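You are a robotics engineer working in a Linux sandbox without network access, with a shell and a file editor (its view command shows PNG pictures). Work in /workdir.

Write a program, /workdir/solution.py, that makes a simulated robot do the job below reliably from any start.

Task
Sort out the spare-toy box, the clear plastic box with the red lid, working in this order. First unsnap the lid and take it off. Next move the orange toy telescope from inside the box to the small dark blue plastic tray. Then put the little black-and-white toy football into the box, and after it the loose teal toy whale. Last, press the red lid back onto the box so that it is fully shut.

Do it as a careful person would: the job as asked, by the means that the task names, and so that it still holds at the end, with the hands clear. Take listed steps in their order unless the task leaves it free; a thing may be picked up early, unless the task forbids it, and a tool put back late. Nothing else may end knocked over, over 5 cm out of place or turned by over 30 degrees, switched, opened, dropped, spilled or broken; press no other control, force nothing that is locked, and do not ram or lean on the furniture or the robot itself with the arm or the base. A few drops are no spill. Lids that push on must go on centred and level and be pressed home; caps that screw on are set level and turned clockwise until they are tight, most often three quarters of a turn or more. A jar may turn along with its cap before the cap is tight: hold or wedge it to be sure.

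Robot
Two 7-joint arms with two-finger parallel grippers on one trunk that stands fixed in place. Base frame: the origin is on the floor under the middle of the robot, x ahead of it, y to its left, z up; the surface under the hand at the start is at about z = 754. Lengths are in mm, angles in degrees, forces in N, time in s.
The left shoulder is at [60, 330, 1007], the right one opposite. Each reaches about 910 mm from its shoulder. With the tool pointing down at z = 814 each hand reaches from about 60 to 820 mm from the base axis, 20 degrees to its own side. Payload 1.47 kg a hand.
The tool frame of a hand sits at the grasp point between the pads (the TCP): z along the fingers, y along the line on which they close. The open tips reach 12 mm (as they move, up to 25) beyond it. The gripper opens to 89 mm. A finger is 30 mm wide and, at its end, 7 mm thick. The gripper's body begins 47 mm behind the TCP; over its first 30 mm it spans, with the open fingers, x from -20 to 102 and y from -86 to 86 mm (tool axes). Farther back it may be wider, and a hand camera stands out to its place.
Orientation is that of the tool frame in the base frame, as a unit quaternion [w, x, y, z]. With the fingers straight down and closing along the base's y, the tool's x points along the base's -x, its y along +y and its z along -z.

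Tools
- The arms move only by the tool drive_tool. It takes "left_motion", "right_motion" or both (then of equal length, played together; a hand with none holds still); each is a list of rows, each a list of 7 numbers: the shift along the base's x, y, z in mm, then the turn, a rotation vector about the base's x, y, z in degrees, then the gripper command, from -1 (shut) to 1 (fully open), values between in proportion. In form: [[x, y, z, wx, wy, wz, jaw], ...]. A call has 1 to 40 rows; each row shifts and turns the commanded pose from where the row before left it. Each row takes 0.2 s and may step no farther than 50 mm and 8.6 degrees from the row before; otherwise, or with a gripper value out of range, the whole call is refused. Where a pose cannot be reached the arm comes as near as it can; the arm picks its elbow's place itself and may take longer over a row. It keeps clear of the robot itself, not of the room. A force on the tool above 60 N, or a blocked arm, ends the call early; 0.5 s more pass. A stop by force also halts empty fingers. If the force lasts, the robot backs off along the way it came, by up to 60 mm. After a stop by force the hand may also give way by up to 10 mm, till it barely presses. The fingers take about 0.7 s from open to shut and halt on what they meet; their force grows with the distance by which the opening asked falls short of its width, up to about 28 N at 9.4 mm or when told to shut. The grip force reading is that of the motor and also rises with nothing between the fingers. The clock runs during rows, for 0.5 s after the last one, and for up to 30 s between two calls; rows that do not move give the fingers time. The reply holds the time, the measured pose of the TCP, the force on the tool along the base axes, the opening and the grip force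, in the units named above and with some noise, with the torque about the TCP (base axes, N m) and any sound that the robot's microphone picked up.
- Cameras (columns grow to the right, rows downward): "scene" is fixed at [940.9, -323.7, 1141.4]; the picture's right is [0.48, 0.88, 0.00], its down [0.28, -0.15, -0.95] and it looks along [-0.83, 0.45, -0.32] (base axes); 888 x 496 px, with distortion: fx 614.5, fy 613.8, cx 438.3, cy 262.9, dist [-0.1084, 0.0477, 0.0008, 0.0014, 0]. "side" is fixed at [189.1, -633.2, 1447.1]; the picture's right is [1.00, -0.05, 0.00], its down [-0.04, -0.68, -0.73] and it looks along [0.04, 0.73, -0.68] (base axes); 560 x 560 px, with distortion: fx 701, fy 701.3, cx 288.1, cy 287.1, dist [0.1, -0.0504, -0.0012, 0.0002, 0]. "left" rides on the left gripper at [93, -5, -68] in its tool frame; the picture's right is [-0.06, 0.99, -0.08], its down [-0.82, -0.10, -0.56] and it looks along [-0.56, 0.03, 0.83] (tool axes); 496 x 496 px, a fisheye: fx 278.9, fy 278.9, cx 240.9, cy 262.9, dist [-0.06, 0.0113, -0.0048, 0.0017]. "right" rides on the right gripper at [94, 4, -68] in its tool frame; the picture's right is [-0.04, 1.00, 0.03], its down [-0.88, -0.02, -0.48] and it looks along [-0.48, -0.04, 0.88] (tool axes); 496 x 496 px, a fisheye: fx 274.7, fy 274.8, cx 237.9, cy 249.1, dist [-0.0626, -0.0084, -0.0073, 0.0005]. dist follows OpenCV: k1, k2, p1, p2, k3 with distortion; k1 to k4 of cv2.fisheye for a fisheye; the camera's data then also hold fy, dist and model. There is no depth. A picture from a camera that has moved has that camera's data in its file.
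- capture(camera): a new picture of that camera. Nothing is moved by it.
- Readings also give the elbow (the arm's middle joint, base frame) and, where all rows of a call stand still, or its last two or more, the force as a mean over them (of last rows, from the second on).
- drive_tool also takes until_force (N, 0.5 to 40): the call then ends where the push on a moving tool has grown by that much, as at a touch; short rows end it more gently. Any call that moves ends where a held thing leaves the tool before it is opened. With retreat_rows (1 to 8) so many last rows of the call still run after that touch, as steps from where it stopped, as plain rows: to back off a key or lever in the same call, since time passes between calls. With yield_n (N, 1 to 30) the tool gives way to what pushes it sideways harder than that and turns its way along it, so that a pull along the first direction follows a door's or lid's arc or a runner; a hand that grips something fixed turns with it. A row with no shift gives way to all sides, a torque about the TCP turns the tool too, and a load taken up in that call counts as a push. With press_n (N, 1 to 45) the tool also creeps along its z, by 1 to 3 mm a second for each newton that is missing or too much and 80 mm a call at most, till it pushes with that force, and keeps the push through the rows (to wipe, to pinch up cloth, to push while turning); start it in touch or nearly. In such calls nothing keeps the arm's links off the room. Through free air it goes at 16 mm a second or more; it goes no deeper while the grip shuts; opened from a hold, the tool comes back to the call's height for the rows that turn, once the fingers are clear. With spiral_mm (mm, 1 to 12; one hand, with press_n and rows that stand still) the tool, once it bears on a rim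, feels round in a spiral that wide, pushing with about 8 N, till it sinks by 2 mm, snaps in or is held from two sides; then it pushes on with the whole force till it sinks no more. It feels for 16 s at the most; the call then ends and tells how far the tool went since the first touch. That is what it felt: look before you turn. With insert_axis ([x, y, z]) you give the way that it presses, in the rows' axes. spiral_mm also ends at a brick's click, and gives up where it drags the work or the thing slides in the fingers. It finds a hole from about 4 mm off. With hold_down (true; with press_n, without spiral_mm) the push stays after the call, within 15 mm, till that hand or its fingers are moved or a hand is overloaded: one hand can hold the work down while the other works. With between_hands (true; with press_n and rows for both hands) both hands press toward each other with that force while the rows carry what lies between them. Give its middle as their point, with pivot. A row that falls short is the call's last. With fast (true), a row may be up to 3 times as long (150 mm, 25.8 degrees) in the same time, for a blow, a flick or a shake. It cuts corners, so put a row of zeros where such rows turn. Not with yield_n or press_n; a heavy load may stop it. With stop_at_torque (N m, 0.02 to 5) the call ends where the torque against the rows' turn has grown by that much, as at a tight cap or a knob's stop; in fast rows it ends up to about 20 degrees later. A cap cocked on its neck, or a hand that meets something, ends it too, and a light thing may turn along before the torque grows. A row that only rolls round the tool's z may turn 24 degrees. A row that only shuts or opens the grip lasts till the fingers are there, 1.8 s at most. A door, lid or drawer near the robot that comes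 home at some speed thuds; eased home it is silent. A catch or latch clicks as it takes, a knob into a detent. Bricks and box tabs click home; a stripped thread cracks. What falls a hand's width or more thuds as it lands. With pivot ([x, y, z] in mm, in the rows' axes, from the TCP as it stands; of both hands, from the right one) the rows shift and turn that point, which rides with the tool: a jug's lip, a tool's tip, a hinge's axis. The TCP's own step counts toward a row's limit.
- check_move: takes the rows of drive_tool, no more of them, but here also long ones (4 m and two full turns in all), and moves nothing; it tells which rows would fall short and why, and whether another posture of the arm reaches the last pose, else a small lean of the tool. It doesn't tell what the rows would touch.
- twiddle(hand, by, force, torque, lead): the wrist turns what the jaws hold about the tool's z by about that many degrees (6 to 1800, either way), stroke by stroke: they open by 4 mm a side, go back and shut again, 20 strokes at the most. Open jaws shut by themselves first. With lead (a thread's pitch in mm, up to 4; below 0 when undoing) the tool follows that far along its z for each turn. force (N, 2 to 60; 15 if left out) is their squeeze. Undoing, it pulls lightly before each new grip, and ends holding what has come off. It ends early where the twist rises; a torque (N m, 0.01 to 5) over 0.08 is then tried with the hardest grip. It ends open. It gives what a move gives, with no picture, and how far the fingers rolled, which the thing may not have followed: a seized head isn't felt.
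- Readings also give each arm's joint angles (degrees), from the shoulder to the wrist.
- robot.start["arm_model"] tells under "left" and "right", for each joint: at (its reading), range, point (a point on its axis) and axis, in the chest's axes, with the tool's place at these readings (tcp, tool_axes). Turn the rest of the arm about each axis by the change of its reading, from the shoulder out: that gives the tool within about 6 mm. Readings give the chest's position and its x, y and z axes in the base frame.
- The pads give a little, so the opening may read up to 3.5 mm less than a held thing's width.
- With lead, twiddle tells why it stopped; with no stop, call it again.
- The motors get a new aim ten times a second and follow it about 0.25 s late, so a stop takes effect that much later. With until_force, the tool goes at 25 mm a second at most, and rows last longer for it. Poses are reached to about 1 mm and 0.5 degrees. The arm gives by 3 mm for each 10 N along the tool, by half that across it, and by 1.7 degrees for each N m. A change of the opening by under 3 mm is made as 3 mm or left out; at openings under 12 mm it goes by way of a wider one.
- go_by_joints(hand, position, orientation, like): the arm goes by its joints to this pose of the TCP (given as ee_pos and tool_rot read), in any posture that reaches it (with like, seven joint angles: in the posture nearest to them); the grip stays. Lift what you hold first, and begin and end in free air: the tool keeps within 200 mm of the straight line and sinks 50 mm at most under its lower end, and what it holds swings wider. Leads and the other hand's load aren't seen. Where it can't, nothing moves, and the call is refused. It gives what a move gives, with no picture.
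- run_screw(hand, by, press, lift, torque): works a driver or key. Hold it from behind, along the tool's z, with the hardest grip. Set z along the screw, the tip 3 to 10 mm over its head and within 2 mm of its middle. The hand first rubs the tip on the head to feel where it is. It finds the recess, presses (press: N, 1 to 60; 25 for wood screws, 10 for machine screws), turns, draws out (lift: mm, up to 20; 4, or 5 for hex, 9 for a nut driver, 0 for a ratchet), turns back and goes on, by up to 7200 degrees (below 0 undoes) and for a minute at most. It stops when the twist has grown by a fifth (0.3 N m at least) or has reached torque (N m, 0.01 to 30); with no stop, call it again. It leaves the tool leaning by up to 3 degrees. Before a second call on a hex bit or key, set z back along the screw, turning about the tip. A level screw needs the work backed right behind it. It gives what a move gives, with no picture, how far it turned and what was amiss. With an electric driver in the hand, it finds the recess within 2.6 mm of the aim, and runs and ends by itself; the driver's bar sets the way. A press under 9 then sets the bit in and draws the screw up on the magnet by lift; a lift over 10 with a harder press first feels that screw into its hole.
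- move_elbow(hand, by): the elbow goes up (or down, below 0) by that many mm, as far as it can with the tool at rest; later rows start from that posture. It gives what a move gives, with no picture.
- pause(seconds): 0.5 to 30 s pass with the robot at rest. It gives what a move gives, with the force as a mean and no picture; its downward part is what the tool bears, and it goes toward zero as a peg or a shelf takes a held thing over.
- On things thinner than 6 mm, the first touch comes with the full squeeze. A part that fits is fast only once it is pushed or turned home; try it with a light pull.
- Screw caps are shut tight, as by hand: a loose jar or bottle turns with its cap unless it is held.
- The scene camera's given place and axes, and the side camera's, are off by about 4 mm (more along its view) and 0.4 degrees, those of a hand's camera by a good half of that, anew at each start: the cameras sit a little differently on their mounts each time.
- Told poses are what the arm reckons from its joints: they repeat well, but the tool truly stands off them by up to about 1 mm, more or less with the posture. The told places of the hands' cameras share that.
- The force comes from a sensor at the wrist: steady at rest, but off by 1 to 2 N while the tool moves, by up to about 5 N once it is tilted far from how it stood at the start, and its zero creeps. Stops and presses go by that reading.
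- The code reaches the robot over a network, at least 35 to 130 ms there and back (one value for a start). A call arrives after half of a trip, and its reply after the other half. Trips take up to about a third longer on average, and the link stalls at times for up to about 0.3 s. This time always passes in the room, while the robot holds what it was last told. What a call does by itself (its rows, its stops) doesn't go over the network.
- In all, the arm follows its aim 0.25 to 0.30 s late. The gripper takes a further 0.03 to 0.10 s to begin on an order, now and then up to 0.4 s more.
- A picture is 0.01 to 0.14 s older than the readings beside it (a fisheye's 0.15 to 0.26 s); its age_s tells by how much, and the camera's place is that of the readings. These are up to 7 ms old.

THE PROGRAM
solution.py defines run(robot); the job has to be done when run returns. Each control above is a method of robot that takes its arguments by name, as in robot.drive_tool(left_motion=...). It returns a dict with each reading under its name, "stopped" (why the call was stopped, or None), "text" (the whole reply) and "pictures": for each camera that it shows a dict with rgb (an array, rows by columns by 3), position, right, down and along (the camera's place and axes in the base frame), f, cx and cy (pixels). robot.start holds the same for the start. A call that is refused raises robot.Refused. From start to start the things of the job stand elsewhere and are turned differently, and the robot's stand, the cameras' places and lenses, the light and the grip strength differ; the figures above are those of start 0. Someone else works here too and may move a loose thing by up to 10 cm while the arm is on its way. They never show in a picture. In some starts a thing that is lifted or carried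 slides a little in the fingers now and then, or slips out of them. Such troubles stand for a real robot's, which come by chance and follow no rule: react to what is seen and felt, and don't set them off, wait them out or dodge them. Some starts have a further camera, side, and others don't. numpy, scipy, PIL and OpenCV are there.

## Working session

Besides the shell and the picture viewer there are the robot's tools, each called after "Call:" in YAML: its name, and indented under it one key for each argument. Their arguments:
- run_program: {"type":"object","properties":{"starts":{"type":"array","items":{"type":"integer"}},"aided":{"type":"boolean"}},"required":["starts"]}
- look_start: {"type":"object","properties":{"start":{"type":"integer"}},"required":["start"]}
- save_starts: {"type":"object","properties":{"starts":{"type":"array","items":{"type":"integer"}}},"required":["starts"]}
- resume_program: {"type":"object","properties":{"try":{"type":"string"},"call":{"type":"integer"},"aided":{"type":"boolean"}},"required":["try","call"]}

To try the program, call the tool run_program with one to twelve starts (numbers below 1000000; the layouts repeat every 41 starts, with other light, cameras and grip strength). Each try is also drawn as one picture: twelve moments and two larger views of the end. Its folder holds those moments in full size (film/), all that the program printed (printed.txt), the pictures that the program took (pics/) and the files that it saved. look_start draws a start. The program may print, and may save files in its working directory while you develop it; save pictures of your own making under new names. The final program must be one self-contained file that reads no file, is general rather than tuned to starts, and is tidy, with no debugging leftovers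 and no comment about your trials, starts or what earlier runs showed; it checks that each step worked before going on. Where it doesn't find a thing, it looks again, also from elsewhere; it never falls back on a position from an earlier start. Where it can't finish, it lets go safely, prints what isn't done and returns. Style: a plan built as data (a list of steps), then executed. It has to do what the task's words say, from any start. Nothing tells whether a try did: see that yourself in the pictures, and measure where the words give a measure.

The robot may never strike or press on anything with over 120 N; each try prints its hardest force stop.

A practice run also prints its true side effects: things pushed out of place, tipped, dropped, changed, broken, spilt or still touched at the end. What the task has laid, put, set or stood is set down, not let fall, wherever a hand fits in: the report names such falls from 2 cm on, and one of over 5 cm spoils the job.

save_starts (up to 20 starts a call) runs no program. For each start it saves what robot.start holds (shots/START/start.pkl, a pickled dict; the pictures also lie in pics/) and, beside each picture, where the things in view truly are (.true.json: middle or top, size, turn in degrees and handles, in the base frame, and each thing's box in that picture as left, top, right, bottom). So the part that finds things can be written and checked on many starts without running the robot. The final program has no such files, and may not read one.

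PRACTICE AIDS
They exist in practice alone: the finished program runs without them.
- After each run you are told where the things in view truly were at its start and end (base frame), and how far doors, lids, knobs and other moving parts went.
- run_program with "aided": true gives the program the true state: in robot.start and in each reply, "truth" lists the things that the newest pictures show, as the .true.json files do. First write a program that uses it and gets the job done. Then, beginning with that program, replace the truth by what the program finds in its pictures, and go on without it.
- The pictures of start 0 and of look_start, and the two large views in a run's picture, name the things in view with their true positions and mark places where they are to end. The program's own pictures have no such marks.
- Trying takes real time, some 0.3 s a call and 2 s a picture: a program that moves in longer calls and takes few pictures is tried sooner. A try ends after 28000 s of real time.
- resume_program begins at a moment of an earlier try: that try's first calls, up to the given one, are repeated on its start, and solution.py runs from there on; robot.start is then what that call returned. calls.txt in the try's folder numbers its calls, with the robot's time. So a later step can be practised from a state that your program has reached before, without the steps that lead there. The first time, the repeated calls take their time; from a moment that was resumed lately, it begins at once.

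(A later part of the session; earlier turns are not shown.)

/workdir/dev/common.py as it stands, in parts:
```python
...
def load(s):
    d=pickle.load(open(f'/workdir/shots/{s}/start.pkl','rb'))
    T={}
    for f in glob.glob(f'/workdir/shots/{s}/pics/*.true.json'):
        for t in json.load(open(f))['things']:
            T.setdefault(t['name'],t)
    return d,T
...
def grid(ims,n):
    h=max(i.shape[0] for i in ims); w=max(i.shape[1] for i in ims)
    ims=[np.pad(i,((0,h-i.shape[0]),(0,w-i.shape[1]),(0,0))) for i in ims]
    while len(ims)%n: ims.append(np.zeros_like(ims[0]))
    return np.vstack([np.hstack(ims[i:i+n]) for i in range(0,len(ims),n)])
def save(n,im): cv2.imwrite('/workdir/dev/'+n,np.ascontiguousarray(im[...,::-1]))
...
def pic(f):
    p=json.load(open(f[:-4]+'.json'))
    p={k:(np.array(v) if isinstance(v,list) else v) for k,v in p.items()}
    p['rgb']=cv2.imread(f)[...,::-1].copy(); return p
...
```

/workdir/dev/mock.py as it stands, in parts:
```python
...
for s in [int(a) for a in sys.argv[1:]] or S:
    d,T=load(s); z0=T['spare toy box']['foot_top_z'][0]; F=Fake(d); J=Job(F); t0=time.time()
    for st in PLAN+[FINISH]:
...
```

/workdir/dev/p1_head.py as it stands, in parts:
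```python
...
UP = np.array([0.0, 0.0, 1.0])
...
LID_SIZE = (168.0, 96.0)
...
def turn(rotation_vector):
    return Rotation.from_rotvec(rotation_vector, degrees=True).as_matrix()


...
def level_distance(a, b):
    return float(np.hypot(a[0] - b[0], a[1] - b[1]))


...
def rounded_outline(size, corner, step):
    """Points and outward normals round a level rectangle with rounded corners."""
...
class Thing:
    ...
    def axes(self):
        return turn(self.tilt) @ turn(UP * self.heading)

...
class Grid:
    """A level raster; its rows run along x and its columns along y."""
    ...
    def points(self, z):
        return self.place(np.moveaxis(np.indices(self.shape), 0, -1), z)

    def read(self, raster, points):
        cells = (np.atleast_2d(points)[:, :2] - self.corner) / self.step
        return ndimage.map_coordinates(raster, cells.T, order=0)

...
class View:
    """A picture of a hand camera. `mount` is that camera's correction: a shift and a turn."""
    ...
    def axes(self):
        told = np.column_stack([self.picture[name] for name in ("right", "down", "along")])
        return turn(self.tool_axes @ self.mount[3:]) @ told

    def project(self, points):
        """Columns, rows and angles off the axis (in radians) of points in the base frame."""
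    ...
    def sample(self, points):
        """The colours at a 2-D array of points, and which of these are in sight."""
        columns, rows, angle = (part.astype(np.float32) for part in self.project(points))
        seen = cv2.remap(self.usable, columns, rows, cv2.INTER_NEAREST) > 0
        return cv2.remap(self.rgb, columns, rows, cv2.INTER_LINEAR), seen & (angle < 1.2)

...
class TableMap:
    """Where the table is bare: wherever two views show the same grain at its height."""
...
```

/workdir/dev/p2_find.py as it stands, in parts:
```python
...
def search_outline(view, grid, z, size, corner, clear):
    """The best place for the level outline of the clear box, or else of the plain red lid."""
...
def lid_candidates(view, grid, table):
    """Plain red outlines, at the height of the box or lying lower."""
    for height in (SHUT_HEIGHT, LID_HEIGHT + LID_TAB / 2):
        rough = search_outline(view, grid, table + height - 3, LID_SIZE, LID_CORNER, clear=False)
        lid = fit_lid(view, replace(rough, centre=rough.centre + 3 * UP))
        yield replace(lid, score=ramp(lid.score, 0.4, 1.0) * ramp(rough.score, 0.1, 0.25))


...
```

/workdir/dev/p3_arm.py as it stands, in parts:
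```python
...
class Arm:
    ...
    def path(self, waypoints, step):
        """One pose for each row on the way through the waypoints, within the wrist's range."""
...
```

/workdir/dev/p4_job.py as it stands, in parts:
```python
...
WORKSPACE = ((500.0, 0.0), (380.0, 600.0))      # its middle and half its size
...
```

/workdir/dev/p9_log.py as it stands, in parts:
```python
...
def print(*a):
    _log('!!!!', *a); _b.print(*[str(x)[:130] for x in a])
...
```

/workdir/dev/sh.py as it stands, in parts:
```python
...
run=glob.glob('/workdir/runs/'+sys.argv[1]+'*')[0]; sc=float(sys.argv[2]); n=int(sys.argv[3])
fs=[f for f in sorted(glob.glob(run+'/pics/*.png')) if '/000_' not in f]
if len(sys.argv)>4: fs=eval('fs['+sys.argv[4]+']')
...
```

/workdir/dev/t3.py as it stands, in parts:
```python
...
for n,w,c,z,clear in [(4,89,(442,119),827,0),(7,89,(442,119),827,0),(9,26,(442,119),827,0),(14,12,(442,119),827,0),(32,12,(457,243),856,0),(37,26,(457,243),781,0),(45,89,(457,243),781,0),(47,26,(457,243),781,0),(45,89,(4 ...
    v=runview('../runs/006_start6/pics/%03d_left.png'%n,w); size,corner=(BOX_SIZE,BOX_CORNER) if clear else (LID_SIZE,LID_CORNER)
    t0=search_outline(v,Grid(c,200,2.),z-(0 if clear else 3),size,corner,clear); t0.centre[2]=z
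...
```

```bash
cd /workdir/dev && cat > lg <<'E'
#!/bin/bash
cat /workdir/runs/$1*start$2/log.txt | sed 's/  */ /g; s/\[ /[/g; s/ \]/]/g; s/\.\([] ]\)/\1/g; s/\.0\b//g; s/-0\([] ]\)/0\1/g; s/spare toy //; s/stopped in row \([0-9]*\) ([a-z]* hand): the held thing left.*/LOST r\1/' | if [ -z "$3" ]; then sed 's/ q \[[^]]*\]//'; else cat; fi
E
./lg 012 6 q | cut -c1-210 | head -150
```

```text
==== look over the table
 TRUTH box [442 119 789] 173 0 [759, 819]
 TRUTH toy telescope [442 119 773] 83 0 [763, 783]
 TRUTH toy tray [360 -126 763] 166 None None
 TRUTH toy football [412 -257 767] -27 0 [759, 776]
 TRUTH toy whale [517 -102 766] 149 0 [759, 774]
 TRUTH lid [442 119 818] 173 0 [810, 827]
1 LOOK #0 left
2 LOOK #1 right
3 3.8 survey L [429.2 259.9 1064.5] h90 F [0.1 0.1 -0.1] w88.8 q [50 -24 -31 116 -12 84 -67] 
4 LOOK #2 left
5 7.3 survey R [429.7 -139.6 1063.8] h-90 F [-0.2 0.1 -0.3] w88.8 q [43 -12 -14 110 -3 82 -60] 
6 LOOK #3 right
7 10.7 survey L [399.2 199.7 1064.5] h-180 F [0.1 -0.2 0] w88.8 q [36 -23 -12 119 -5 84 26] 
8 LOOK #4 left
 spot lid [441.7 120.2 829.7] h-6.7 tilt[-0.6 1.1] s1.00 ERR [-0.3 1.2] 0.3
 spot tray [359.2 -124.6 781.2] h-14.7 tilt[0 0] s0.85 ERR [-0.8 1.4] -0.7
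 spot whale [518.8 -106.1 765.2] h54.2 tilt[0 0] s0.91 ERR [1.8 -4.1] 85.2
 spot football [413.2 -257.9 766.7] h0 tilt[0 0] s0.90 ERR [1.2 -0.9] 27
 table 757.2 mounts [0.5 0.2 -1.6 -0.2 -0.1 -0.1] [-1.4 0.8 1.9 -0.1 0 -0.1]
==== unsnap the lid and take it off
9 26 travel<rest R [300.7 -448.8 1026.8] h153 F [0 0.3 -0.2] w88.8 q [1 -45 -19 138 -13 86 16] 
10 27.5 travel<locate L [376.4 127.9 904.6] h173 F [0.3 0 -0.5] w21.6 q [39 -16 -6 139 -2 56 27] 
11 LOOK #5 left
 spot lid [441.2 119.1 829.1] h-6.6 tilt[-0.7 -0.5] s1.00 ERR [-0.8 0.1] 0.4
 spot tray NONE
 spot whale [515.3 -99.1 765.2] h48 tilt[0 0] s0.79 ERR [-1.7 2.9] 79
 spot football NONE
12 30.5 travel<pinch L [445.3 160.9 850.5] h173 F [-0.1 -0.1 -0.1] w21.6 q [35 -2 -12 135 0 47 17] 
13 LOOK #6 left
 fit lid [442.1 118.9 828.9] h-6.6 tilt[0 0] s0.94 ERR [0.1 -0.1] 0.4 moved [0.9 -0.3 -0.2]
14 32.8 pinch<take_off_lid L [447.1 161.3 837.5] h173 F [-0.1 -0.2 0.1] w21.6 q [35 0 -12 136 0 44 17] 
15 35.6 pinch<take_off_lid L [446.9 161.2 822.5] h173 F [0 -0.1 0.7] w21.6 q [35 2 -12 137 1 42 16] TOUCH
16 36.4 pinch<take_off_lid L [446.9 161.2 822.4] h173 F [-0.7 0.2 2.5] w21.6 q [35 2 -12 137 1 42 16] 
17 37.5 pinch<take_off_lid L [447.2 160.6 822.9] h173 F [-0.9 -1.3 3.3] w12 q [35 2 -11 137 0 42 17] 
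18 41.9 travel<hold_box R [334.6 -31.1 858.2] h173 F [-0.2 0 -0.1] w88.8 q [24 -6 23 138 3 48 52] 
19 45.5 hold_box<unsnap R [355.7 127.7 858.5] h173 F [-1.6 -3.1 -2.1] w88.8 q [35 41 56 117 -97 99 142] 
20 50.4 hold_box<unsnap R [354.6 128.3 774] h174 F [-1.4 -3 -2] w88.8 q [41 52 49 114 -103 100 149] 
21 53.2 hold_box<unsnap R [407.7 122 773.8] h174 F [-2.4 -2.8 -2.2] w88.8 q [36 51 46 114 -107 94 147] 
22 54.8 hold_box<unsnap R [407.1 122.5 774.1] h174 F [-3.1 -1.4 -2] w78.4 q [36 51 46 114 -107 94 147] 
 TRUTH lid [442 119 829] 174 1 [820, 839]
23 57.5 unsnap<take_off_lid L [446.8 161.5 833.4] h173 F [-0.2 -0.2 -0.5] w12 q [35 0 -11 136 0 44 17] heard: pop
 TRUTH lid [442 119 848] 173 1 [839, 858]
24 58.7 lift_lid<set_lid_aside L [446.6 161.5 852.5] h173 F [-0.2 -0.1 -0.5] w12 q [35 -2 -11 135 -1 47 18] 
 TRUTH lid [458 253 848] 174 1 [839, 857]
25 60.6 set_lid_aside<let_go L [462.3 295.2 852.3] h173 F [-0.3 -0.2 -0.4] w12 q [25 -6 -20 139 -3 46 1] 
 TRUTH lid [458 253 777] 173 1 [768, 787]
26 65.5 set_lid_aside<let_go L [463.1 294.8 781.2] h173 F [-0.3 -0.1 0.4] w12 q [25 5 -20 142 2 34 -3] TOUCH
 TRUTH lid [458 253 772] 174 3 [759, 786]
27 66.6 release<set_lid_aside L [463.1 294.8 781.2] h173 F [-0.3 -0.2 -0.1] w23.2 q [25 5 -20 142 2 34 -3] 
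28 68 release<set_lid_aside L [462.9 295.2 844.3] h173 F [-0.1 -0.2 -0.3] w23.2 q [24 -4 -19 139 -2 45 0] 
29 69.1 release_box<let_go R [407.5 121.8 774.1] h173 F [-1.6 -3.2 -2] w88.5 q [36 51 46 113 -107 94 147] 
30 70.5 release_box<let_go R [352.3 128.2 776.8] h173 F [-1.4 -2.8 -2] w88.5 q [41 51 48 114 -102 99 150] 
31 71.8 release_box<let_go R [352.3 128 858.9] h173 F [-1.5 -3.1 -1.9] w88.5 q [36 41 55 117 -96 98 143] 
32 75.1 release_box<let_go R [334.1 -30.7 859.2] h173 F [0.1 0.2 0.1] w88.5 q [26 -6 22 138 3 48 52] 
33 78.7 travel<rest R [300.1 -448.8 1028.1] h154 F [-0.1 0 0] w88.5 q [0 -45 -18 138 -12 86 15] 
34 79.8 travel<locate L [392.8 259.6 860] h173 F [-0.2 -0.4 -0.1] w23.2 q [26 -20 -14 151 -6 48 10] 
35 LOOK #7 left
 spot lid [458.2 252.5 784.4] h-5.8 tilt[0.7 3.2] s1.00 ERR [0.2 -0.5] 0.2
 table 758.8 mounts [0.5 0.2 -3 -0.2 -0.1 -0.1] [-1.3 0.8 0.4 -0.1 0 -0.1]
==== move the telescope to the tray
36 82.7 travel<rest L [300.2 449.9 1029.1] h-153 F [0.1 0 -0.5] w23.2 q [4 -46 -20 138 -14 86 17] 
37 88.1 travel<locate R [437.7 79.7 844.7] h-97 F [0.1 0 -0.2] w38.4 q [46 22 1 104 -1 54 -35] 
38 LOOK #8 right
 spot telescope [442.9 113.8 772.8] h82.6 tilt[0 0] s0.99 ERR [-0.1 -3.2] -0.4
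 spot box [442.8 118.1 821.2] h-6.9 tilt[0 0] s1.00 ERR [-0.2 1.1] 0.1
39 90.4 pick<move_toy R [443.6 107.7 831.8] h-97 F [0.1 -0.1 0] w38.4 q [47 28 2 98 -1 54 -33] 
40 95.1 pick<move_toy R [443.3 107.4 762.3] h-97 F [0.1 0.3 0.5] w38.4 q [47 34 2 101 -2 45 -33] TOUCH
41 96 pick<move_toy R [443 106.9 763.3] h-97 F [0.1 0.1 0.3] w38.4 q [47 34 2 101 -2 46 -33] 
42 97 pick<move_toy R [443.1 107 763.3] h-97 F [0.3 0.1 0.3] w20.4 q [47 34 2 101 -2 46 -33] 
 TRUTH toy telescope [445 117 853] 83 2 [843, 863]
43 99.7 pick<move_toy R [443.2 107.5 843.4] h-97 F [-0.1 -0.1 -0.2] w20.4 q [46 27 3 97 -2 56 -33] 
 TRUTH toy telescope [330 -117 852] -15 1 [842, 863]
44 102.9 travel<locate R [320 -114.7 842.7] h165 F [0 0.4 -0.1] w20.4 q [42 -17 -3 152 -2 45 56] 
45 LOOK #9 right
 spot tray [363.8 -125.9 782.8] h-14.4 tilt[0 0] s0.53 ERR [3.8 0.1] -0.4
 TRUTH toy telescope [374 -129 841] -15 2 [831, 852]
46 104.4 put<move_toy R [364.3 -126.6 831.7] h165 F [-0.4 0.1 -0.1] w20.4 q [40 -10 -6 148 -2 42 50] 
 TRUTH toy telescope [374 -129 773] -15 2 [763, 783]
47 109.2 put<move_toy R [364.3 -126 763.5] h165 F [0 -0.1 0.5] w20.4 q [40 1 -6 150 0 28 49] TOUCH
48 110.2 release<put R [364.2 -126 763.4] h165 F [0.1 0.1 0.1] w31.1 q [40 1 -6 150 0 28 49] 
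49 112 release<put R [363.9 -126 844.1] h165 F [-0.1 0.2 -0.4] w31.1 q [39 -12 -5 147 -2 44 50] 
50 112.9 travel<locate R [324.9 -116.1 844.3] h166 F [0.3 0.2 0.1] w31.1 q [41 -17 -2 152 0 45 53] 
51 LOOK #10 right
 spot tray [359.1 -125.4 782.8] h-14.2 tilt[0 0] s0.74 ERR [-0.9 0.6] -0.2
 spot telescope [370.9 -127.9 772.8] h-14.3 tilt[0 0] s0.96 ERR [-3.1 1.1] 0.7
 table 758.8 mounts [0.5 0.2 -3 -0.2 -0.1 -0.1] [-1.3 0.8 0.4 -0.1 0 -0.1]
==== put the football into the box
52 115.4 travel<locate R [381.2 -232.8 844.6] h143 F [-0.1 -0.2 0.1] w38.4 q [27 -18 -10 152 -4 46 57] 
53 LOOK #11 right
 spot football [410.9 -257 768.3] h0 tilt[0 0] s0.99 ERR [-1.1 0] 27
54 116.9 pick<move_toy R [410.9 -256.3 831.6] h135 F [0 -0.1 -0.1] w38.4 q [24 -11 -12 149 -4 42 60] 
55 121.9 pick<move_toy R [410.8 -256.3 758.3] h135 F [0 0 0.2] w38.4 q [24 1 -12 152 0 27 57] TOUCH
56 123.5 pick<move_toy R [410.4 -257.4 759.3] h135 F [0 -0.1 0] w38.4 q [24 1 -12 152 0 27 57] 
57 124.8 pick<move_toy R [410.4 -257.4 759.4] h135 F [0.1 0 0.2] w16.8 q [24 1 -12 152 0 28 57] 
 TRUTH toy football [411 -258 852] -27 0 [843, 860]
58 126.7 pick<move_toy R [410.7 -257.1 844.1] h135 F [-0.3 -0.3 0] w16.8 q [23 -13 -11 148 -4 45 60] 
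 TRUTH toy football [447 156 852] -79 0 [843, 861]
59 130.1 travel<locate R [447.1 157.3 843.8] h83 F [0.1 -0.2 0.3] w16.8 q [49 35 4 85 -2 60 150] 
60 LOOK #12 right
 spot box [442.1 117.5 821.3] h-6.9 tilt[0 0] s1.00 ERR [0.1 0.5] 0.1
 TRUTH toy football [412 119 839] -79 0 [830, 848]
61 131.7 put<move_toy R [411.9 120 831] h83 F [0 0 0.1] w16.8 q [49 26 4 102 -2 52 150] 
 TRUTH toy football [412 120 771] -79 0 [763, 780]
62 136.4 put<move_toy R [411.5 120.8 763.5] h83 F [-0.1 0.3 0.5] w16.8 q [49 32 3 104 -2 44 150] TOUCH
63 137.5 release<put R [411.6 120.7 763.6] h83 F [0.3 -0.1 0.5] w27.2 q [49 32 3 104 -2 44 150] 
64 139.2 release<put R [411.2 120.3 843.8] h83 F [0 0.2 0.1] w27.2 q [49 25 3 101 -2 54 150] 
65 140.2 travel<locate R [447.7 157.3 844.2] h83 F [0 0.1 0.3] w27.2 q [49 35 3 84 -2 61 149] 
66 LOOK #13 right
 spot box [441.8 117.3 821.6] h-6.8 tilt[0 0] s1.00 ERR [-0.2 0.3] 0.2
 spot football [411 121.4 768.3] h0 tilt[0 0] s0.93 ERR [-1 1.4] 79
 table 758.8 mounts [0.5 0.2 -3 -0.2 -0.1 -0.1] [-1.3 0.8 0.4 -0.1 0 -0.1]
==== put the whale into the box
67 145.2 travel<locate R [489.1 -130 843.5] h-132 F [0 0.1 0.1] w38.4 q [10 8 15 125 -2 47 -21] 
68 LOOK #14 right
 spot whale [520.2 -105.9 766.8] h50.6 tilt[0 0] s0.92 ERR [3.2 -3.9] 81.6
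69 146.5 pick<move_toy R [514.7 -109.2 831.5] h-129 F [0.2 0.1 -0.1] w38.4 q [11 15 15 118 -5 48 -21] 
70 147.9 pick<move_toy R [514.7 -110 820.8] h-129 F [-0.1 -0.1 0.1] w38.4 q [11 16 15 118 -6 46 -21] TOUCH
71 149 pick<move_toy R [514.5 -109.7 844.3] h-129 F [-0.2 0 0] w38.4 q [11 14 16 117 -5 50 -21] 
!!!! put the whale into the box: the fingers did not get down beside the whale
72 149.9 travel<locate R [494.3 -136.6 843.1] h-129 F [-0.5 0.1 0.2] w38.4 q [9 9 15 124 -3 48 -24] 
73 LOOK #15 right
 spot whale [520.5 -106 766.8] h50.5 tilt[0 0] s0.92 ERR [3.5 -4] 81.5
74 151.3 pick<move_toy R [513.9 -109 830.8] h-129 F [-0.6 0 0] w38.4 q [11 15 15 118 -5 48 -21] 
75 156.2 pick<move_toy R [514.4 -108.9 758.3] h-129 F [-0.1 0 0.9] w38.4 q [12 23 14 120 -9 37 -18] TOUCH
76 157.1 pick<move_toy R [514.5 -108.9 759.4] h-129 F [-0.1 0.1 0.2] w38.4 q [12 23 14 120 -9 37 -18] 
77 158.1 pick<move_toy R [514.5 -108.9 759.4] h-129 F [0 0.2 0.2] w25.5 q [12 23 14 120 -9 37 -18] 
 TRUTH toy whale [518 -102 852] 149 2 [843, 860]
78 160 pick<move_toy R [514.5 -108.7 844.3] h-129 F [-0.2 0.1 0.1] w25.5 q [11 14 16 118 -5 49 -21] 
 TRUTH toy whale [436 85 851] -179 2 [843, 859]
79 162.2 travel<locate R [436.4 77 844.1] h-97 F [-0.4 0.1 0.4] w25.5 q [25 24 25 105 -12 54 -28] 
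80 LOOK #16 right
 spot box [442.8 117.9 820.7] h-7 tilt[0 0] s1.00 ERR [0.8 0.9] 0
 spot football [410.7 117.9 768.3] h0 tilt[0 0] s0.97 ERR [-1.3 -2.1] 79
 TRUTH toy whale [472 122 838] -179 2 [830, 846]
81 163.9 put<move_toy R [472.2 113.9 831.1] h-97 F [-0.4 0.4 0.4] w25.5 q [29 35 24 90 -16 58 -27] 
 TRUTH toy whale [472 122 770] -179 2 [762, 779]
82 168.8 put<move_toy R [472.3 114.2 763.4] h-97 F [-0.1 0.2 0.6] w25.5 q [30 40 22 93 -18 50 -25] TOUCH
 TRUTH box [445 117 789] 173 0 [759, 819]
83 169.8 release<put R [472.3 114.5 763.8] h-97 F [-0.4 0.6 1.2] w36.1 q [30 40 22 93 -18 50 -25] 
84 171.5 release<put R [471.9 113.5 844.3] h-97 F [0 0.2 0.3] w36.4 q [28 34 24 90 -15 60 -27] 
85 172.6 travel<locate R [438.5 77.2 843.6] h-97 F [0.2 0.4 0.3] w36.4 q [25 24 25 104 -13 54 -28] 
86 LOOK #17 right
 spot box [445.3 118.3 821.3] h-7.5 tilt[0 0] s1.00 ERR [0.3 1.3] 0.5
 spot whale [473.9 120 766.8] h84.6 tilt[0 0] s0.90 ERR [-1.1 -2] 83.6
 table 758.8 mounts [0.5 0.2 -3 -0.2 -0.1 -0.1] [-1.3 0.8 0.4 -0.1 0 -0.1]
==== press the lid back onto the box
87 177.7 travel<rest R [300 -450.3 1030.2] h153 F [-0.4 0.5 0.5] w36.4 q [-21 -42 -4 138 -3 84 3] 
88 180.9 travel<locate L [380.7 127.4 896.4] h173 F [-0.2 0.1 -0.2] w23.2 q [30 -14 3 140 1 55 24] 
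89 LOOK #18 left
```

```bash
cd /workdir/dev && ./lg 012 6 | cut -c1-170 | sed -n '151,215p'
```

```text
 spot box [444.9 117.1 822.4] h-7.4 tilt[0 0] s1.00 ERR [-0.1 0.1] 0.6
90 183.6 travel<locate L [392.7 257.8 858.5] h174 F [-0.2 0.1 0] w23.2 
91 LOOK #19 left
 spot lid [458 252.6 784.1] h-5.8 tilt[0.6 3.2] s1.00 ERR [0 -0.4] 0.2
92 185.4 travel<pinch L [463.7 294.7 843.2] h174 F [-0.1 -0.1 0.2] w23.2 
93 187.5 travel<pinch L [464 295.7 804.3] h174 F [-0.4 0 0.2] w23.2 
94 LOOK #20 left
 fit lid [458.7 252.4 784.1] h-5.8 tilt[0.3 3.2] s1.00 ERR [0.7 -0.6] 0.2 moved [0.7 -0.2 0]
95 188.9 pinch<put_on_lid L [462.9 295.3 791.7] h174 F [-0.2 0 0.1] w23.2 
96 191.9 pinch<put_on_lid L [463.9 295.2 776.3] h174 F [-0.2 0.1 1] w23.2 TOUCH
97 192.8 pinch<put_on_lid L [463 295.4 776.2] h174 F [-0.3 0.3 2.2] w23.2 
98 193.8 pinch<put_on_lid L [463.3 294.9 776.4] h174 F [-0.5 -0.1 2.2] w12 
 TRUTH lid [459 253 848] 174 0 [839, 857]
99 196.1 lift_lid<put_on_lid L [463.3 295.4 852.3] h174 F [-0.2 0.1 -0.3] w12 
 TRUTH lid [445 117 847] 173 0 [838, 855]
100 197.9 lower_lid<put_on_lid L [449.4 158.7 850.8] h173 F [-0.3 0.1 -0.5] w12 
101 LOOK #21 left
 fit lid [445.7 116.3 858.6] h-6.8 tilt[0 0.3] s0.84 ERR [0.7 -0.7] 0.2 moved [1.5 0.3 3.8]
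 TRUTH lid [441 118 840] 172 1 [831, 849]
102 199.2 lower_lid<put_on_lid L [446.4 159.8 844.1] h172 F [-0.1 0.1 -0.4] w12 
 TRUTH lid [442 117 828] 172 1 [818, 837]
103 201.7 lower_lid<put_on_lid L [447.3 159.5 831.7] h172 F [-0.2 0 0.2] w12 TOUCH
 TRUTH lid [442 117 824] 172 4 [809, 838]
104 202.8 release<lower_lid L [447.3 159.5 831.6] h172 F [-0.4 0 0.1] w23.2 
105 203.8 release<lower_lid L [447.4 159.8 857.2] h172 F [-0.1 0 -0.1] w23.2 
106 205 travel<locate L [379.8 125.4 902.1] h173 F [0.1 0 0] w23.2 
107 LOOK #22 left
 spot lid [440.7 117.4 835.8] h-7.8 tilt[-0.7 -4.9] s1.00 ERR [-1.3 0.4] 0.2
108 206.8 travel<touch_lid L [441 116.9 848.6] h172 F [-0.3 -0.1 0.1] w0 
109 209.3 touch_lid<seat_lid L [440.8 117.3 828] h172 F [-0.6 0.1 0.5] w0 TOUCH
 TRUTH box [448 113 789] 171 0 [759, 819]
 TRUTH toy football [415 117 771] -80 8 [761, 782]
 TRUTH toy whale [477 117 770] 180 0 [763, 778]
 TRUTH lid [448 113 819] 172 0 [811, 828]
110 213 seat_lid<put_on_lid L [441 117.6 826.8] h172 F [-0.3 -0.3 0.2] w0 
 TRUTH box [452 106 789] 172 0 [759, 819]
 TRUTH toy football [420 110 771] -81 10 [761, 782]
 TRUTH toy whale [482 110 770] 180 0 [763, 778]
 TRUTH lid [452 105 819] 172 0 [811, 828]
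111 216.6 seat_lid<put_on_lid L [442.1 118.6 823] h172 F [1.4 0.9 2.6] w0 
112 217.5 travel<touch_lid L [438.7 116 847.3] h172 F [-0.3 -0.1 -0.3] w0 
113 220.6 touch_lid<press_lid L [439.2 116 822.8] h172 F [-0.3 -0.2 0.5] w0 TOUCH
114 223.2 press_lid<shut_box L [440.5 115.4 820.7] h172 F [-15 8.8 39.5] w0 heard: snap
115 224.7 press_lid<shut_box L [439.8 115.6 821.6] h172 F [1.4 -0.8 2.4] w0 
!!!! press the lid back onto the box: the left hand fell short of its aim
116 225.8 travel<locate L [439.1 116 842.8] h172 F [-0.2 -0.2 -0.4] w0 
117 227.2 travel<locate L [375.6 126.8 910.8] h172 F [-0.2 0 0.1] w22.1 
118 LOOK #23 left
 spot lid [453.6 104.6 830.5] h-8.2 tilt[0 0.1] s0.91 ERR [0.6 -0.4] -0.2
119 229.2 travel<touch_lid L [453.4 105 847.9] h172 F [-0.2 -0.1 -0.1] w0 
120 232.5 touch_lid<seat_lid L [453.7 104.9 821.5] h172 F [-0.3 -0.1 0.3] w0 TOUCH
121 233.3 travel<touch_lid L [452.8 104.6 848.5] h172 F [-0.3 -0.3 -0.2] w0 
122 236.7 touch_lid<press_lid L [453.2 104.3 821.7] h172 F [-0.3 0 0.5] w0 TOUCH
123 239.3 press_lid<shut_box L [454.5 103.5 820.8] h172 F [-16.1 9.4 41.2] w0 
124 240.8 press_lid<shut_box L [454.9 103.3 821.5] h172 F [-0.8 -1.7 3.5] w0 
!!!! press the lid back onto the box: the left hand fell short of its aim
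125 241.8 travel<locate L [453.5 104.5 841.7] h172 F [-0.2 -0.1 -0.4] w0 
126 243.1 travel<locate L [389.8 113.8 905.2] h172 F [-0.4 -0.2 -0.2] w22.1 
127 LOOK #24 left
 spot lid [454.5 103.9 830.5] h-8.2 tilt[-0.3 -0.5] s0.98 ERR [-0.5 -0.1] -0.2
128 244.9 travel<touch_lid L [455.5 103.9 848.6] h172 F [-0.4 -0.3 -0.1] w0 
129 248.3 touch_lid<seat_lid L [455.3 103.7 821.5] h172 F [-0.3 -0.3 0.3] w0 TOUCH
130 249.1 travel<touch_lid L [454 103.7 848.9] h172 F [-0.2 -0.4 -0.1] w0 
131 252.4 touch_lid<press_lid L [454.7 103.9 821.7] h172 F [-0.2 -0.2 0.4] w0 TOUCH
132 255 press_lid<shut_box L [455.9 103.1 820.8] h172 F [-15.5 9.1 40.8] w0 
```

```bash
cd /workdir/dev && ./lg 012 20 | cut -c1-170 | sed -n '24,95p' | grep -v LOOK
```

```text
 spot lid [431.4 127.8 818.4] h8.5 tilt[-1.9 -0.3] s0.85 ERR [-0.6 0.8] 0.5
 spot tray [350.7 -17.1 770.3] h83.2 tilt[0 0] s0.77 ERR [0.7 -1.1] 0.2
 spot whale NONE
 spot football NONE
12 30.3 travel<pinch L [425.5 170.4 838] h-172 F [-0.1 0.3 -0.1] w22 
 fit lid [432 127.1 817.9] h8.8 tilt[0 0] s1.00 ERR [0 0.1] 0.8 moved [0.5 -0.7 -0.5]
14 31.9 pinch<take_off_lid L [425.6 169.2 825.8] h-172 F [0.4 0.1 -0.2] w22 
15 34.7 pinch<take_off_lid L [425.6 168.9 811.1] h-172 F [0 0.3 0.3] w22 TOUCH
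16 35.5 pinch<take_off_lid L [425.8 168.7 811] h-172 F [0.1 0.4 2.1] w22 
17 36.6 pinch<take_off_lid L [425.7 169.1 811] h-171 F [0.3 -0.6 2.4] w12 
 TRUTH box [432 155 778] -171 0 [747, 808]
 TRUTH toy telescope [432 155 761] 99 0 [751, 771]
 TRUTH lid [432 155 807] -171 0 [798, 816]
18 40 slide_box<unsnap L [425.3 198.2 811.1] h-171 F [-0.3 -0.7 3] w12 
19 43.8 travel<hold_box R [367.4 -16.2 847.6] h-171 F [0.1 0.4 0.3] w88.8 
20 48.2 hold_box<unsnap R [344.8 142.8 846.4] h-171 F [-1.9 1.6 1.6] w88.8 
21 52.3 hold_box<unsnap R [344.6 142.9 761] h-171 F [-2.3 1.9 1.5] w88.8 
22 55.2 hold_box<unsnap R [397.9 151 762.2] h-171 F [-2.2 1.7 1.6] w88.8 
23 57 hold_box<unsnap R [397.4 150.8 761.9] h-171 F [-1.9 1.6 1.7] w78 
 TRUTH box [435 157 785] -171 6 [746, 824]
 TRUTH toy telescope [436 157 769] 99 6 [758, 780]
 TRUTH lid [432 156 814] -171 6 [797, 832]
24 59.7 unsnap<take_off_lid L [424.3 198.5 821.6] h-171 F [-1.7 -0.9 -3.8] w12 
 TRUTH box [438 158 798] -172 16 [746, 851]
 TRUTH toy telescope [433 157 780] 102 16 [767, 792]
 TRUTH lid [430 156 826] -172 16 [794, 859]
25 60.9 lift_lid<set_lid_aside L [421.7 198.3 836.9] h-171 F [-5.7 -3.2 -7.6] w12 
 TRUTH box [437 161 790] -166 9 [746, 835]
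 TRUTH toy telescope [398 150 768] 104 9 [754, 781]
 TRUTH lid [432 162 819] -166 9 [795, 843]
26 62.2 set_lid_aside<let_go L [418.2 259.8 840.7] h-172 F [0.2 -0.3 0] w0 LOST r3
!!!! unsnap the lid and take it off: the left arm was LOST r3
 TRUTH box [437 150 777] -173 0 [747, 808]
 TRUTH toy telescope [399 145 761] 100 0 [751, 771]
 TRUTH lid [437 150 807] -173 0 [798, 815]
27 63.2 release_box<let_go R [397.5 151.3 762] h-171 F [-2.1 2.1 1.2] w88.8 
28 64.7 release_box<let_go R [344.1 142.5 765.4] h-171 F [-2 1.9 1.9] w88.8 
29 66 release_box<let_go R [343.2 142.6 847.1] h-171 F [-2.5 1.8 1.6] w88.8 
30 69.2 release_box<let_go R [367.4 -15 847.5] h-171 F [0 -0.2 0.2] w88.8 
31 72.1 travel<rest R [300 -449.7 1016.1] h154 F [0.6 0.3 0] w88.8 
32 74.3 travel<locate L [368.1 118.4 892.2] h-171 F [0.1 0.2 -0.3] w22 
 spot lid [438.3 149.5 818.8] h6.8 tilt[0.7 0] s1.00 ERR [1.3 -0.5] -0.2
34 76.8 travel<locate L [373.9 141.5 893.4] h-173 F [0 0 -0.3] w22 
 spot lid [421.8 148.6 777.6] h6.5 tilt[2.7 -13.1] s0.62 ERR [-15.2 -1.4] -0.5
36 78.7 travel<pinch L [411.9 189.9 831.8] h-173 F [0 0.3 -0.3] w22 
 TRUTH box [440 150 777] -173 0 [747, 808]
 TRUTH lid [440 150 806] -173 0 [798, 815]
37 80.5 travel<pinch L [416.6 186.7 809.8] h-173 F [-1 -0.5 20.9] w23.1 
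!!!! unsnap the lid and take it off: the left hand fell short of its aim
 TRUTH box [437 148 777] -172 0 [747, 808]
 TRUTH toy telescope [399 142 761] 101 0 [751, 771]
 TRUTH lid [437 148 807] -172 0 [798, 815]
38 81.6 travel<locate L [411.4 189.8 820.1] h-173 F [0.1 0 -0.5] w32 LOST r2
!!!! unsnap the lid and take it off: the left arm was LOST r2
39 82.5 travel<locate L [411 190.2 832] h-173 F [0.2 -0.1 -0.6] w22 
40 83.5 travel<locate L [357.4 140.9 852.6] h-174 F [0.1 -0.3 0] w22 
 spot lid [438.3 148.3 818.7] h8.5 tilt[-0.4 -0.1] s1.00 ERR [1.3 0.3] 0.5
42 86.3 travel<pinch L [431.6 191.3 838.9] h-172 F [-0.1 0 -0.1] w22 
 fit lid [437.4 148 818.5] h8.8 tilt[-0.3 -0.3] s0.99 ERR [0.4 0] 0.8 moved [-0.9 -0.3 -0.2]
44 88.6 pinch<take_off_lid L [430.9 190.4 826.2] h-171 F [0.1 0.2 0.1] w22 
45 91.4 pinch<take_off_lid L [430.6 190.4 811] h-171 F [0.2 0.2 0.1] w22 TOUCH
46 92.3 pinch<take_off_lid L [430.8 190.3 810.9] h-171 F [-0.1 0.2 2.1] w22 
47 93.3 pinch<take_off_lid L [431 190.3 811.5] h-171 F [0.2 -0.5 2.3] w12 
 TRUTH box [438 148 807] -171 0 [776, 838]
 TRUTH toy telescope [399 142 791] 102 0 [780, 801]
 TRUTH lid [438 148 836] -171 0 [827, 845]
```

```bash
cd /workdir/dev && ./lg 012 12 | cut -c1-150 | grep -v LOOK | awk '/unsnap</{print} /==== put the whale/{p=1} p' | sed 's/ tilt\[0 0\]//; s/<[a-z_]*//' | head -150
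```

```text
24 56 unsnap L [414 206.4 825.6] h178 F [0.2 0.2 -0.2] w12 heard: pop
==== put the whale into the box
68 136.8 travel R [420.8 -23.2 835.3] h101 F [0.3 -0.3 0] w38 
 spot whale [421.8 -66.9 758.5] h108.1 s0.98 ERR [-0.2 -2.9] 85.1
70 138.2 pick R [427 -70.9 822.9] h108 F [0.4 0.2 0] w38 
71 143 pick R [426.6 -71.3 749.7] h108 F [0.6 0.1 0.1] w38 TOUCH
72 144.6 pick R [427.1 -71.9 750.5] h108 F [0.2 -0.1 -0.2] w38 
73 145.6 pick R [427.2 -71.8 750.8] h108 F [0.2 -0.2 0.6] w25.2 
 TRUTH toy whale [423 -64 843] -158 3 [835, 852]
74 147.4 pick R [426.7 -71.8 836.4] h108 F [0.3 -0.2 -0.2] w25.2 
 TRUTH toy whale [419 159 761] -4 0 [754, 769]
75 149.9 travel R [414.1 181.1 835.5] h90 F [0.1 0.3 0] w0 LOST r10
!!!! put the whale into the box: the right arm was LOST r10
76 151.6 travel R [408.4 -29.8 835.5] h108 F [0.5 0.2 -0.1] w38 
 spot whale NONE
78 156.7 travel R [430.3 -140.4 1060.5] h-90 F [0.4 -0.1 -0.4] w38 
 spot whale NONE
80 160.2 travel R [480.2 -149.6 1060.4] h180 F [0 -0.1 0] w38 
 spot whale [417.9 164.5 758.5] h83.9 s0.73 ERR [-1.1 5.5] 87.9
82 163.8 travel R [414.3 125.5 836.2] h-96 F [0.2 -0.2 0.1] w38 
 spot whale [414.1 161.6 758.5] h78.1 s0.97 ERR [-4.9 2.6] 82.1
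 spot box [413.8 163.6 813.6] h-2.2 s0.99 ERR [0.8 0.6] -0.2
84 165.1 pick R [418.6 166.2 822.8] h-102 F [0.2 -0.3 -0.7] w38 
85 168.9 pick R [419.1 166.7 760.6] h-102 F [0.4 0 0.3] w38 TOUCH
86 170.3 pick R [419 166.3 835.4] h-102 F [0.2 -0.2 -0.5] w38 
!!!! put the whale into the box: the fingers did not get down beside the whale
87 171.5 travel R [406.2 121.5 835.1] h-102 F [0.2 0.1 -0.2] w38 
 spot whale [414.2 161.6 758.5] h77.7 s0.98 ERR [-4.8 2.6] 81.7
 spot box [413.5 163.4 813] h-2.1 s0.99 ERR [0.5 0.4] -0.1
89 172.9 pick R [418.6 166.1 823.2] h-102 F [0.1 0 -0.3] w38 
90 176.6 pick R [418.3 166 761.1] h-102 F [0.3 0.5 0.1] w38 TOUCH
91 178 pick R [418.5 166.6 834.6] h-102 F [0.2 0 -0.8] w38 
!!!! put the whale into the box: the fingers did not get down beside the whale
92 179 travel R [406 122.2 835.2] h-102 F [0.2 0.1 -0.4] w38 
 spot whale [414.9 162.2 758.5] h78.1 s0.98 ERR [-4.1 3.2] 82.1
 spot box [414.2 164.1 813] h-2.1 s0.99 ERR [1.2 1.1] -0.1
94 180.4 pick R [419.5 167.4 823.9] h-102 F [0.3 0.1 -0.1] w38 
 TRUTH toy football [377 162 762] 126 33 [751, 774]
95 185.1 pick R [419.7 167.3 753.7] h-102 F [0.1 -0.2 0] w38 TOUCH
96 185.9 pick R [419.5 167.5 754.7] h-102 F [0 0 -0.3] w38 
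 TRUTH toy whale [419 163 763] -26 15 [752, 774]
97 186.9 pick R [422.1 171.4 763.5] h-102 F [1.4 1.7 9.4] w13.5 
 TRUTH box [411 160 780] 178 0 [750, 811]
 TRUTH toy whale [416 160 826] -29 19 [813, 839]
98 188.5 pick R [419.4 167.1 827.5] h-102 F [0.3 0.1 -0.2] w13.2 
!!!! put the whale into the box: the right hand fell short of its aim
 TRUTH toy whale [416 159 833] -29 18 [820, 846]
99 189.4 travel R [419.6 166.8 834.9] h-102 F [0.2 -0.4 -0.5] w13.2 
 TRUTH toy whale [450 33 834] -47 19 [821, 847]
100 191.1 travel R [455.7 38.6 835.4] h-120 F [0.4 0 -0.1] w13.2 
 TRUTH toy whale [450 33 761] -46 19 [749, 773]
101 195 set_toy_aside R [456 39.2 761.6] h-120 F [0.2 0 0] w13.2 TOUCH
 TRUTH toy whale [449 34 758] -41 0 [750, 765]
102 196 release R [456 39.1 761.7] h-120 F [0.2 -0.2 -0.1] w24 
103 197.4 release R [455.5 38.6 835.8] h-120 F [0.2 -0.1 -0.5] w24 
104 198.6 travel R [446.5 -0.1 836.6] h-102 F [0.1 -0.2 -0.4] w38 
 spot whale [451.9 34.9 758.5] h-139.1 s0.98 ERR [2.9 0.9] 81.9
 spot box NONE
106 200.6 pick R [454.4 39.8 822.8] h-139 F [0 -0.2 -0.3] w38 
107 205.5 pick R [453.9 40.6 749.7] h-139 F [0.4 0 -0.2] w38 TOUCH
108 206.3 pick R [453.8 40.5 750.6] h-139 F [0.3 0.1 -0.2] w38 
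109 207.5 pick R [455.1 42.1 754.3] h-139 F [0.6 0.8 4.8] w20 
 TRUTH toy whale [449 33 838] -59 15 [825, 851]
110 209.3 pick R [453.8 40.1 832.3] h-139 F [0.1 -0.1 -0.4] w19.5 
 TRUTH toy whale [415 116 841] -12 15 [828, 854]
111 211.1 travel R [413.8 124.4 834.9] h-92 F [0.6 0.1 0] w19.5 
 spot box [411.6 160.5 813.3] h-2.3 s0.99 ERR [0.6 0.5] -0.3
 spot football [376.1 158 760] h0 s1.00 ERR [0.1 -2] 54
 TRUTH toy whale [444 151 829] -13 15 [816, 842]
113 212.6 put R [442.1 159.8 823.2] h-92 F [0.3 0.1 0] w19.5 
 TRUTH toy whale [443 151 765] -13 15 [752, 777]
114 216.8 put R [442.1 159.6 758.4] h-92 F [0.3 0.1 -0.1] w19.5 TOUCH
 TRUTH toy whale [441 150 762] -13 0 [754, 769]
115 217.8 release R [442.1 159.5 758.3] h-92 F [0.2 0 -0.2] w30.5 
116 219.2 release R [441.8 159.4 835.5] h-92 F [0 0 -0.6] w30.5 
117 220.2 travel R [409.2 120.2 835.5] h-92 F [0.1 -0.2 -0.5] w30.5 
 spot box [411.8 160.5 813] h-2.2 s0.99 ERR [0.8 0.5] -0.2
 spot whale [443.5 151.2 758.5] h68.3 s0.97 ERR [2.5 1.2] 81.3
 table 750.5 mounts [-1.2 1.2 -2.1 0 0.2 -0.1] [-2.4 5 2.8 0.1 -0.2 -0.2]
==== press the lid back onto the box
119 225.4 travel R [299.9 -451.1 1020.5] h153 F [-0.1 -0.2 -0.8] w30.5 
120 228.4 travel L [346.9 162.8 888.9] h178 F [0.1 -0.1 0.6] w23.2 
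 spot box [411.1 160 814.5] h-2 s0.99 ERR [0.1 0] -0
122 231 travel L [353.7 300.6 850.8] h178 F [0 -0.3 0.1] w23.2 
 spot lid [417.9 299.6 775.9] h-1.4 tilt[0.6 3.2] s1.00 ERR [0.9 0.6] 0.6
124 233.5 travel L [419.7 342 835.3] h179 F [0.3 0 0.4] w23.2 
125 235.5 travel L [419.9 342.9 796.2] h179 F [0.4 0 0.2] w23.2 
 fit lid [418.1 299.4 775.6] h-1.6 tilt[0.3 3.1] s0.98 ERR [1.1 0.4] 0.4 moved [0.2 -0.2 -0.3]
127 236.8 pinch L [419.1 342.2 783.6] h179 F [0.4 0.2 0.1] w23.2 
128 239.7 pinch L [419.1 342.5 768.4] h179 F [0.2 -0.2 1.1] w22.8 TOUCH
129 240.5 pinch L [419.1 342.5 768.2] h179 F [-0.3 -0.1 2.9] w22.8 
130 241.5 pinch L [419.4 342.6 768.1] h179 F [-1.1 0.4 5] w12 
 TRUTH lid [417 299 841] 179 2 [830, 851]
131 243.7 lift_lid L [418.8 342.8 844.7] h179 F [0.3 0.1 -0.1] w12 
 TRUTH lid [410 158 839] 178 2 [828, 849]
132 245.5 lower_lid L [412.1 201.6 842.5] h178 F [0.4 0 0.2] w12 
 fit lid [409.9 158.6 851.3] h-1.7 tilt[-0.3 0.3] s0.96 ERR [-0.1 0.6] 0.3 moved [-0.6 0 4.5]
 TRUTH lid [409 159 831] 177 1 [821, 841]
134 246.7 lower_lid L [411.5 202.5 834.7] h177 F [0 0 0.3] w12 
 TRUTH lid [409 159 820] 177 1 [810, 830]
135 248.7 lower_lid L [411.6 203 824] h177 F [0.1 0.2 1] w12 TOUCH
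 TRUTH lid [409 160 815] 177 4 [800, 830]
136 249.7 release L [411.5 202.7 823.3] h177 F [0.1 -0.3 0.6] w22.8 
137 250.7 release L [411.4 202.9 847.9] h177 F [0.1 -0.3 0.3] w23.2 
138 251.9 travel L [345.4 162 893.1] h178 F [0.5 -0.3 -0.1] w23.2 
 spot lid [408.3 160 826.7] h-2.6 tilt[0.4 -5] s0.99 ERR [-0.7 0] 0.4
140 253.6 travel L [408.1 160.6 840.1] h177 F [0.3 -0.1 0.7] w0 
141 256 touch_lid L [408 159.8 819.6] h177 F [0 -0.1 0.9] w0 TOUCH
142 259.6 seat_lid L [407.8 159.5 819.6] h177 F [0.1 0 0.4] w0 
143 263.2 seat_lid L [408.3 159.5 819.5] h177 F [0.7 0.2 2.3] w0 
!!!! press the lid back onto the box: the lid does not sit on the box
144 263.9 travel L [407.9 159.1 835.5] h177 F [0.2 0 0.1] w0 
145 265.1 travel L [343.6 162.9 901.8] h177 F [0.4 0.1 0.2] w22 
 spot lid [408.1 160 826.6] h-2.7 tilt[0.2 -5.2] s0.99 ERR [-0.9 0] 0.3
147 266.8 travel L [408.5 160 840.5] h177 F [0.5 -0.4 0.4] w0 
148 269.3 touch_lid L [408.1 160.2 819.7] h177 F [0 -0.1 1.2] w0 TOUCH
149 272.9 seat_lid L [408.1 160.3 819.7] h177 F [0.3 0 0.7] w0 
150 276.5 seat_lid L [408.1 159.5 819.7] h177 F [0.6 0.5 2.3] w0 
151 277.3 travel L [408.2 160.5 835.8] h177 F [0.1 -0.2 0.4] w0 
152 278.5 travel L [342.6 162.7 900.4] h177 F [0.2 -0.2 0.1] w22 
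 spot lid [408.4 159.8 826.9] h-2.6 tilt[0.1 -5.1] s0.99 ERR [-0.6 -0.2] 0.4
154 280.4 travel L [408.5 202.2 847.2] h177 F [0.4 -0.9 0.6] w22 
 fit lid [409 159.8 826.9] h-2.3 tilt[0.1 -5] s1.00 ERR [0 -0.2] 0.7 moved [0.7 0 0]
156 281.7 pinch L [410.7 203 834.5] h178 F [0.4 -0.1 0.4] w22 
157 284.6 pinch L [411.7 202.8 819.7] h178 F [0.6 0.2 1.1] w22 TOUCH
158 285.4 pinch L [411.8 202.6 819.6] h178 F [0.4 0.5 2.7] w22 
159 286.4 pinch L [411.5 202.4 819.9] h178 F [0.7 -1.1 2.6] w12 
 TRUTH lid [408 160 839] 178 1 [830, 848]
160 287.6 lift_lid L [410.9 202.7 844.4] h178 F [0.2 -0.4 -0.2] w12 
 TRUTH lid [415 295 839] 178 1 [829, 848]
161 289.5 set_lid_aside L [416.9 338.2 843.9] h178 F [0.3 0 0.2] w12 
 TRUTH lid [415 294 767] 178 1 [758, 777]
162 294.4 set_lid_aside L [417.8 337.6 772.3] h178 F [0.4 -0.2 0.6] w12 TOUCH
 TRUTH lid [416 295 763] 178 3 [750, 777]
163 295.4 release L [417.7 337.6 772.2] h178 F [0.5 -0.3 0.2] w22.8 
164 296.8 release L [417.4 337.2 836.1] h178 F [0.3 0 0.7] w23.2 
165 297.9 travel L [350.2 297.1 852.6] h178 F [0.6 0 0.5] w23.2 
 spot lid [416.2 295.4 775.6] h-1.7 tilt[0.2 3.1] s1.00 ERR [0.2 0.4] 0.3
167 300.1 travel L [345.4 162 889.6] h178 F [0.4 0 -0.1] w23.2 
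 spot box [411.3 159.8 814.7] h-1.8 s0.99 ERR [0.3 0.8] 0.2
169 302 travel L [350.5 298 850.9] h178 F [0.5 0 0.8] w23.2 
 spot lid [416.5 295.4 775.1] h-1.7 tilt[0.2 3.1] s1.00 ERR [0.5 0.4] 0.3
171 303.8 travel L [419.3 339.2 835.7] h178 F [0.3 -0.3 0.4] w23.2 
172 305 travel L [419.6 338 795.5] h178 F [0.4 -0.2 0.5] w23.2 
 fit lid [416.1 295.7 775.5] h-1.4 tilt[0 3] s1.00 ERR [0.1 0.7] 0.6 moved [-0.4 0.3 0.3]
174 306.4 pinch L [416.6 338 783.1] h178 F [0.5 -0.5 0.5] w22.8 
175 309.2 pinch L [417 338.3 768.2] h178 F [0.3 -0.4 0.9] w23.2 TOUCH
176 310 pinch L [417 338.3 768] h178 F [0 -0.1 2.7] w22.8 
177 311.2 pinch L [417.2 338.4 768] h178 F [1 0 2.7] w12 
178 312.4 lift_lid L [417.3 339 803.8] h179 F [0.5 -0.4 0.5] w0 LOST r5
```

```bash
cd /workdir/dev && cat > rv.py <<'E'
from common import *
import common,sys,os
exec(open('/workdir/dev/p1_head.py').read()+open('/workdir/dev/p2_find.py').read()+open('/workdir/dev/p3_arm.py').read()+open('/workdir/dev/p4_job.py').read())
np.set_printoptions(precision=1,suppress=True,linewidth=200)
NAMES = {'lid': 'lid', 'box': 'spare toy box', 'tray': 'toy tray', 'telescope': 'toy telescope', 'football': 'toy football', 'whale': 'toy whale'}
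def runs(pat='*'): return sorted(os.path.dirname(f) for f in glob.glob(f'/workdir/runs/{pat}/views.pkl'))
def views(d):
    D=pickle.load(open(d+'/views.pkl','rb')); F=[f for f in sorted(glob.glob(d+'/pics/*.png'),key=lambda f:int(os.path.basename(f).split('_')[0])) if f.endswith(('left.png','right.png'))]
    F=F[-len(D['views']):] if len(F)>len(D['views']) else F; V=[]
    for i,(m,f) in enumerate(zip(D['views'],F)):
        v=View(pic(f),m['tcp'],m['axes'],m['w'],m['mount']); v.m=m; v.i=i; v.T=m['truth']; v.table=m['table']; v.tag=os.path.basename(d).replace('_start','/')+f'#{i}'; V.append(v)
    return V
def getmap(d):
    D=pickle.load(open(d+'/views.pkl','rb')); m=TableMap.__new__(TableMap); m.grid=Grid(*WORKSPACE,2.)
    for k,v in D['map'].items(): setattr(m,k,np.unpackbits(v)[:np.prod(m.grid.shape)].reshape(m.grid.shape)>0)
    return m
def draw(v,t,corner,clear,im=None,sc=2,col=(0,255,0)):
    if im is None: im=cv2.resize(v.rgb.astype('uint8'),None,fx=sc,fy=sc,interpolation=cv2.INTER_CUBIC)
    o,n=rounded_outline(t.size,corner,4.); up,lo=(1,4) if clear else (3,17)
    f=(((v.origin-t.centre)@t.axes-o)*n).sum(1)>0
    c,r,_=v.project(t.centre+(o-np.outer(np.where(f,lo,up),UP))@t.axes.T)
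    for a,b in zip(c,r): cv2.circle(im,(int(round((a+.5)*sc-.5)),int(round((b+.5)*sc-.5))),1,col,-1)
    return im
def lab(im,t):
    im=np.ascontiguousarray(im.astype('uint8')); cv2.putText(im,t,(1,12),0,.45,(0,255,0)); return im
E
cat > t5.py <<'E'
from rv import *
A=[];B=[]
for d in runs('012*'):
    V=views(d); m=getmap(d); B.append(cv2.resize((m.bare*128+m.past_edge*100).astype('uint8'),(380,248))[...,None].repeat(3,2))
    for v in V:
        if v.m['who']=='locate<pick' and 'toy whale' in v.T and level_distance(v.T['toy whale']['c'],v.tcp)<50 and len(A)<8:
            t=v.T['toy whale']; g=Grid((0,0),30,.2).points(0)@turn(UP*t['yaw']).T+t['c']; c,_=v.sample(g); c[::50,::50]=255; A.append(lab(c,v.tag))
v=V[8]; C=[]
for l in lid_candidates(v,Grid(v.m['things']['lid']['centre'],214,2.),v.table): print(l); C.append(draw(v,l,28,0,sc=1))
for h in (65,19): print(search_outline(v,Grid(v.m['things']['lid']['centre'],214,2.),v.table+h,LID_SIZE,28,False))
save('a.png',common.grid([common.grid([A[i] for i in (0,2,3,5,6)],5),common.grid(B,3),common.grid(C,2)[:300]],1))
E
python3 t5.py
```

```text
Thing(centre=array([403.1,  83. , 824.2]), heading=np.float64(82.42820789873676), size=(168.0, 96.0), score=0.08033654783610943, tilt=array([-0.9, -4.5,  0. ]), bulk=array([0., 0., 0.]))
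Thing(centre=array([467.7, 207.4, 793.3]), heading=np.float64(-7.46226889127495), size=(168.0, 96.0), score=0.15289683832108766, tilt=array([ 4.2, 14.9,  0. ]), bulk=array([0., 0., 0.]))
Thing(centre=array([406.2,  82.5, 823.8]), heading=np.float64(81.0), size=(168.0, 96.0), score=0.12455569952726364, tilt=array([0., 0., 0.]), bulk=array([0., 0., 0.]))
Thing(centre=array([452.2, 208.5, 777.8]), heading=np.float64(-6.0), size=(168.0, 96.0), score=0.15625819563865662, tilt=array([0., 0., 0.]), bulk=array([0., 0., 0.]))
```

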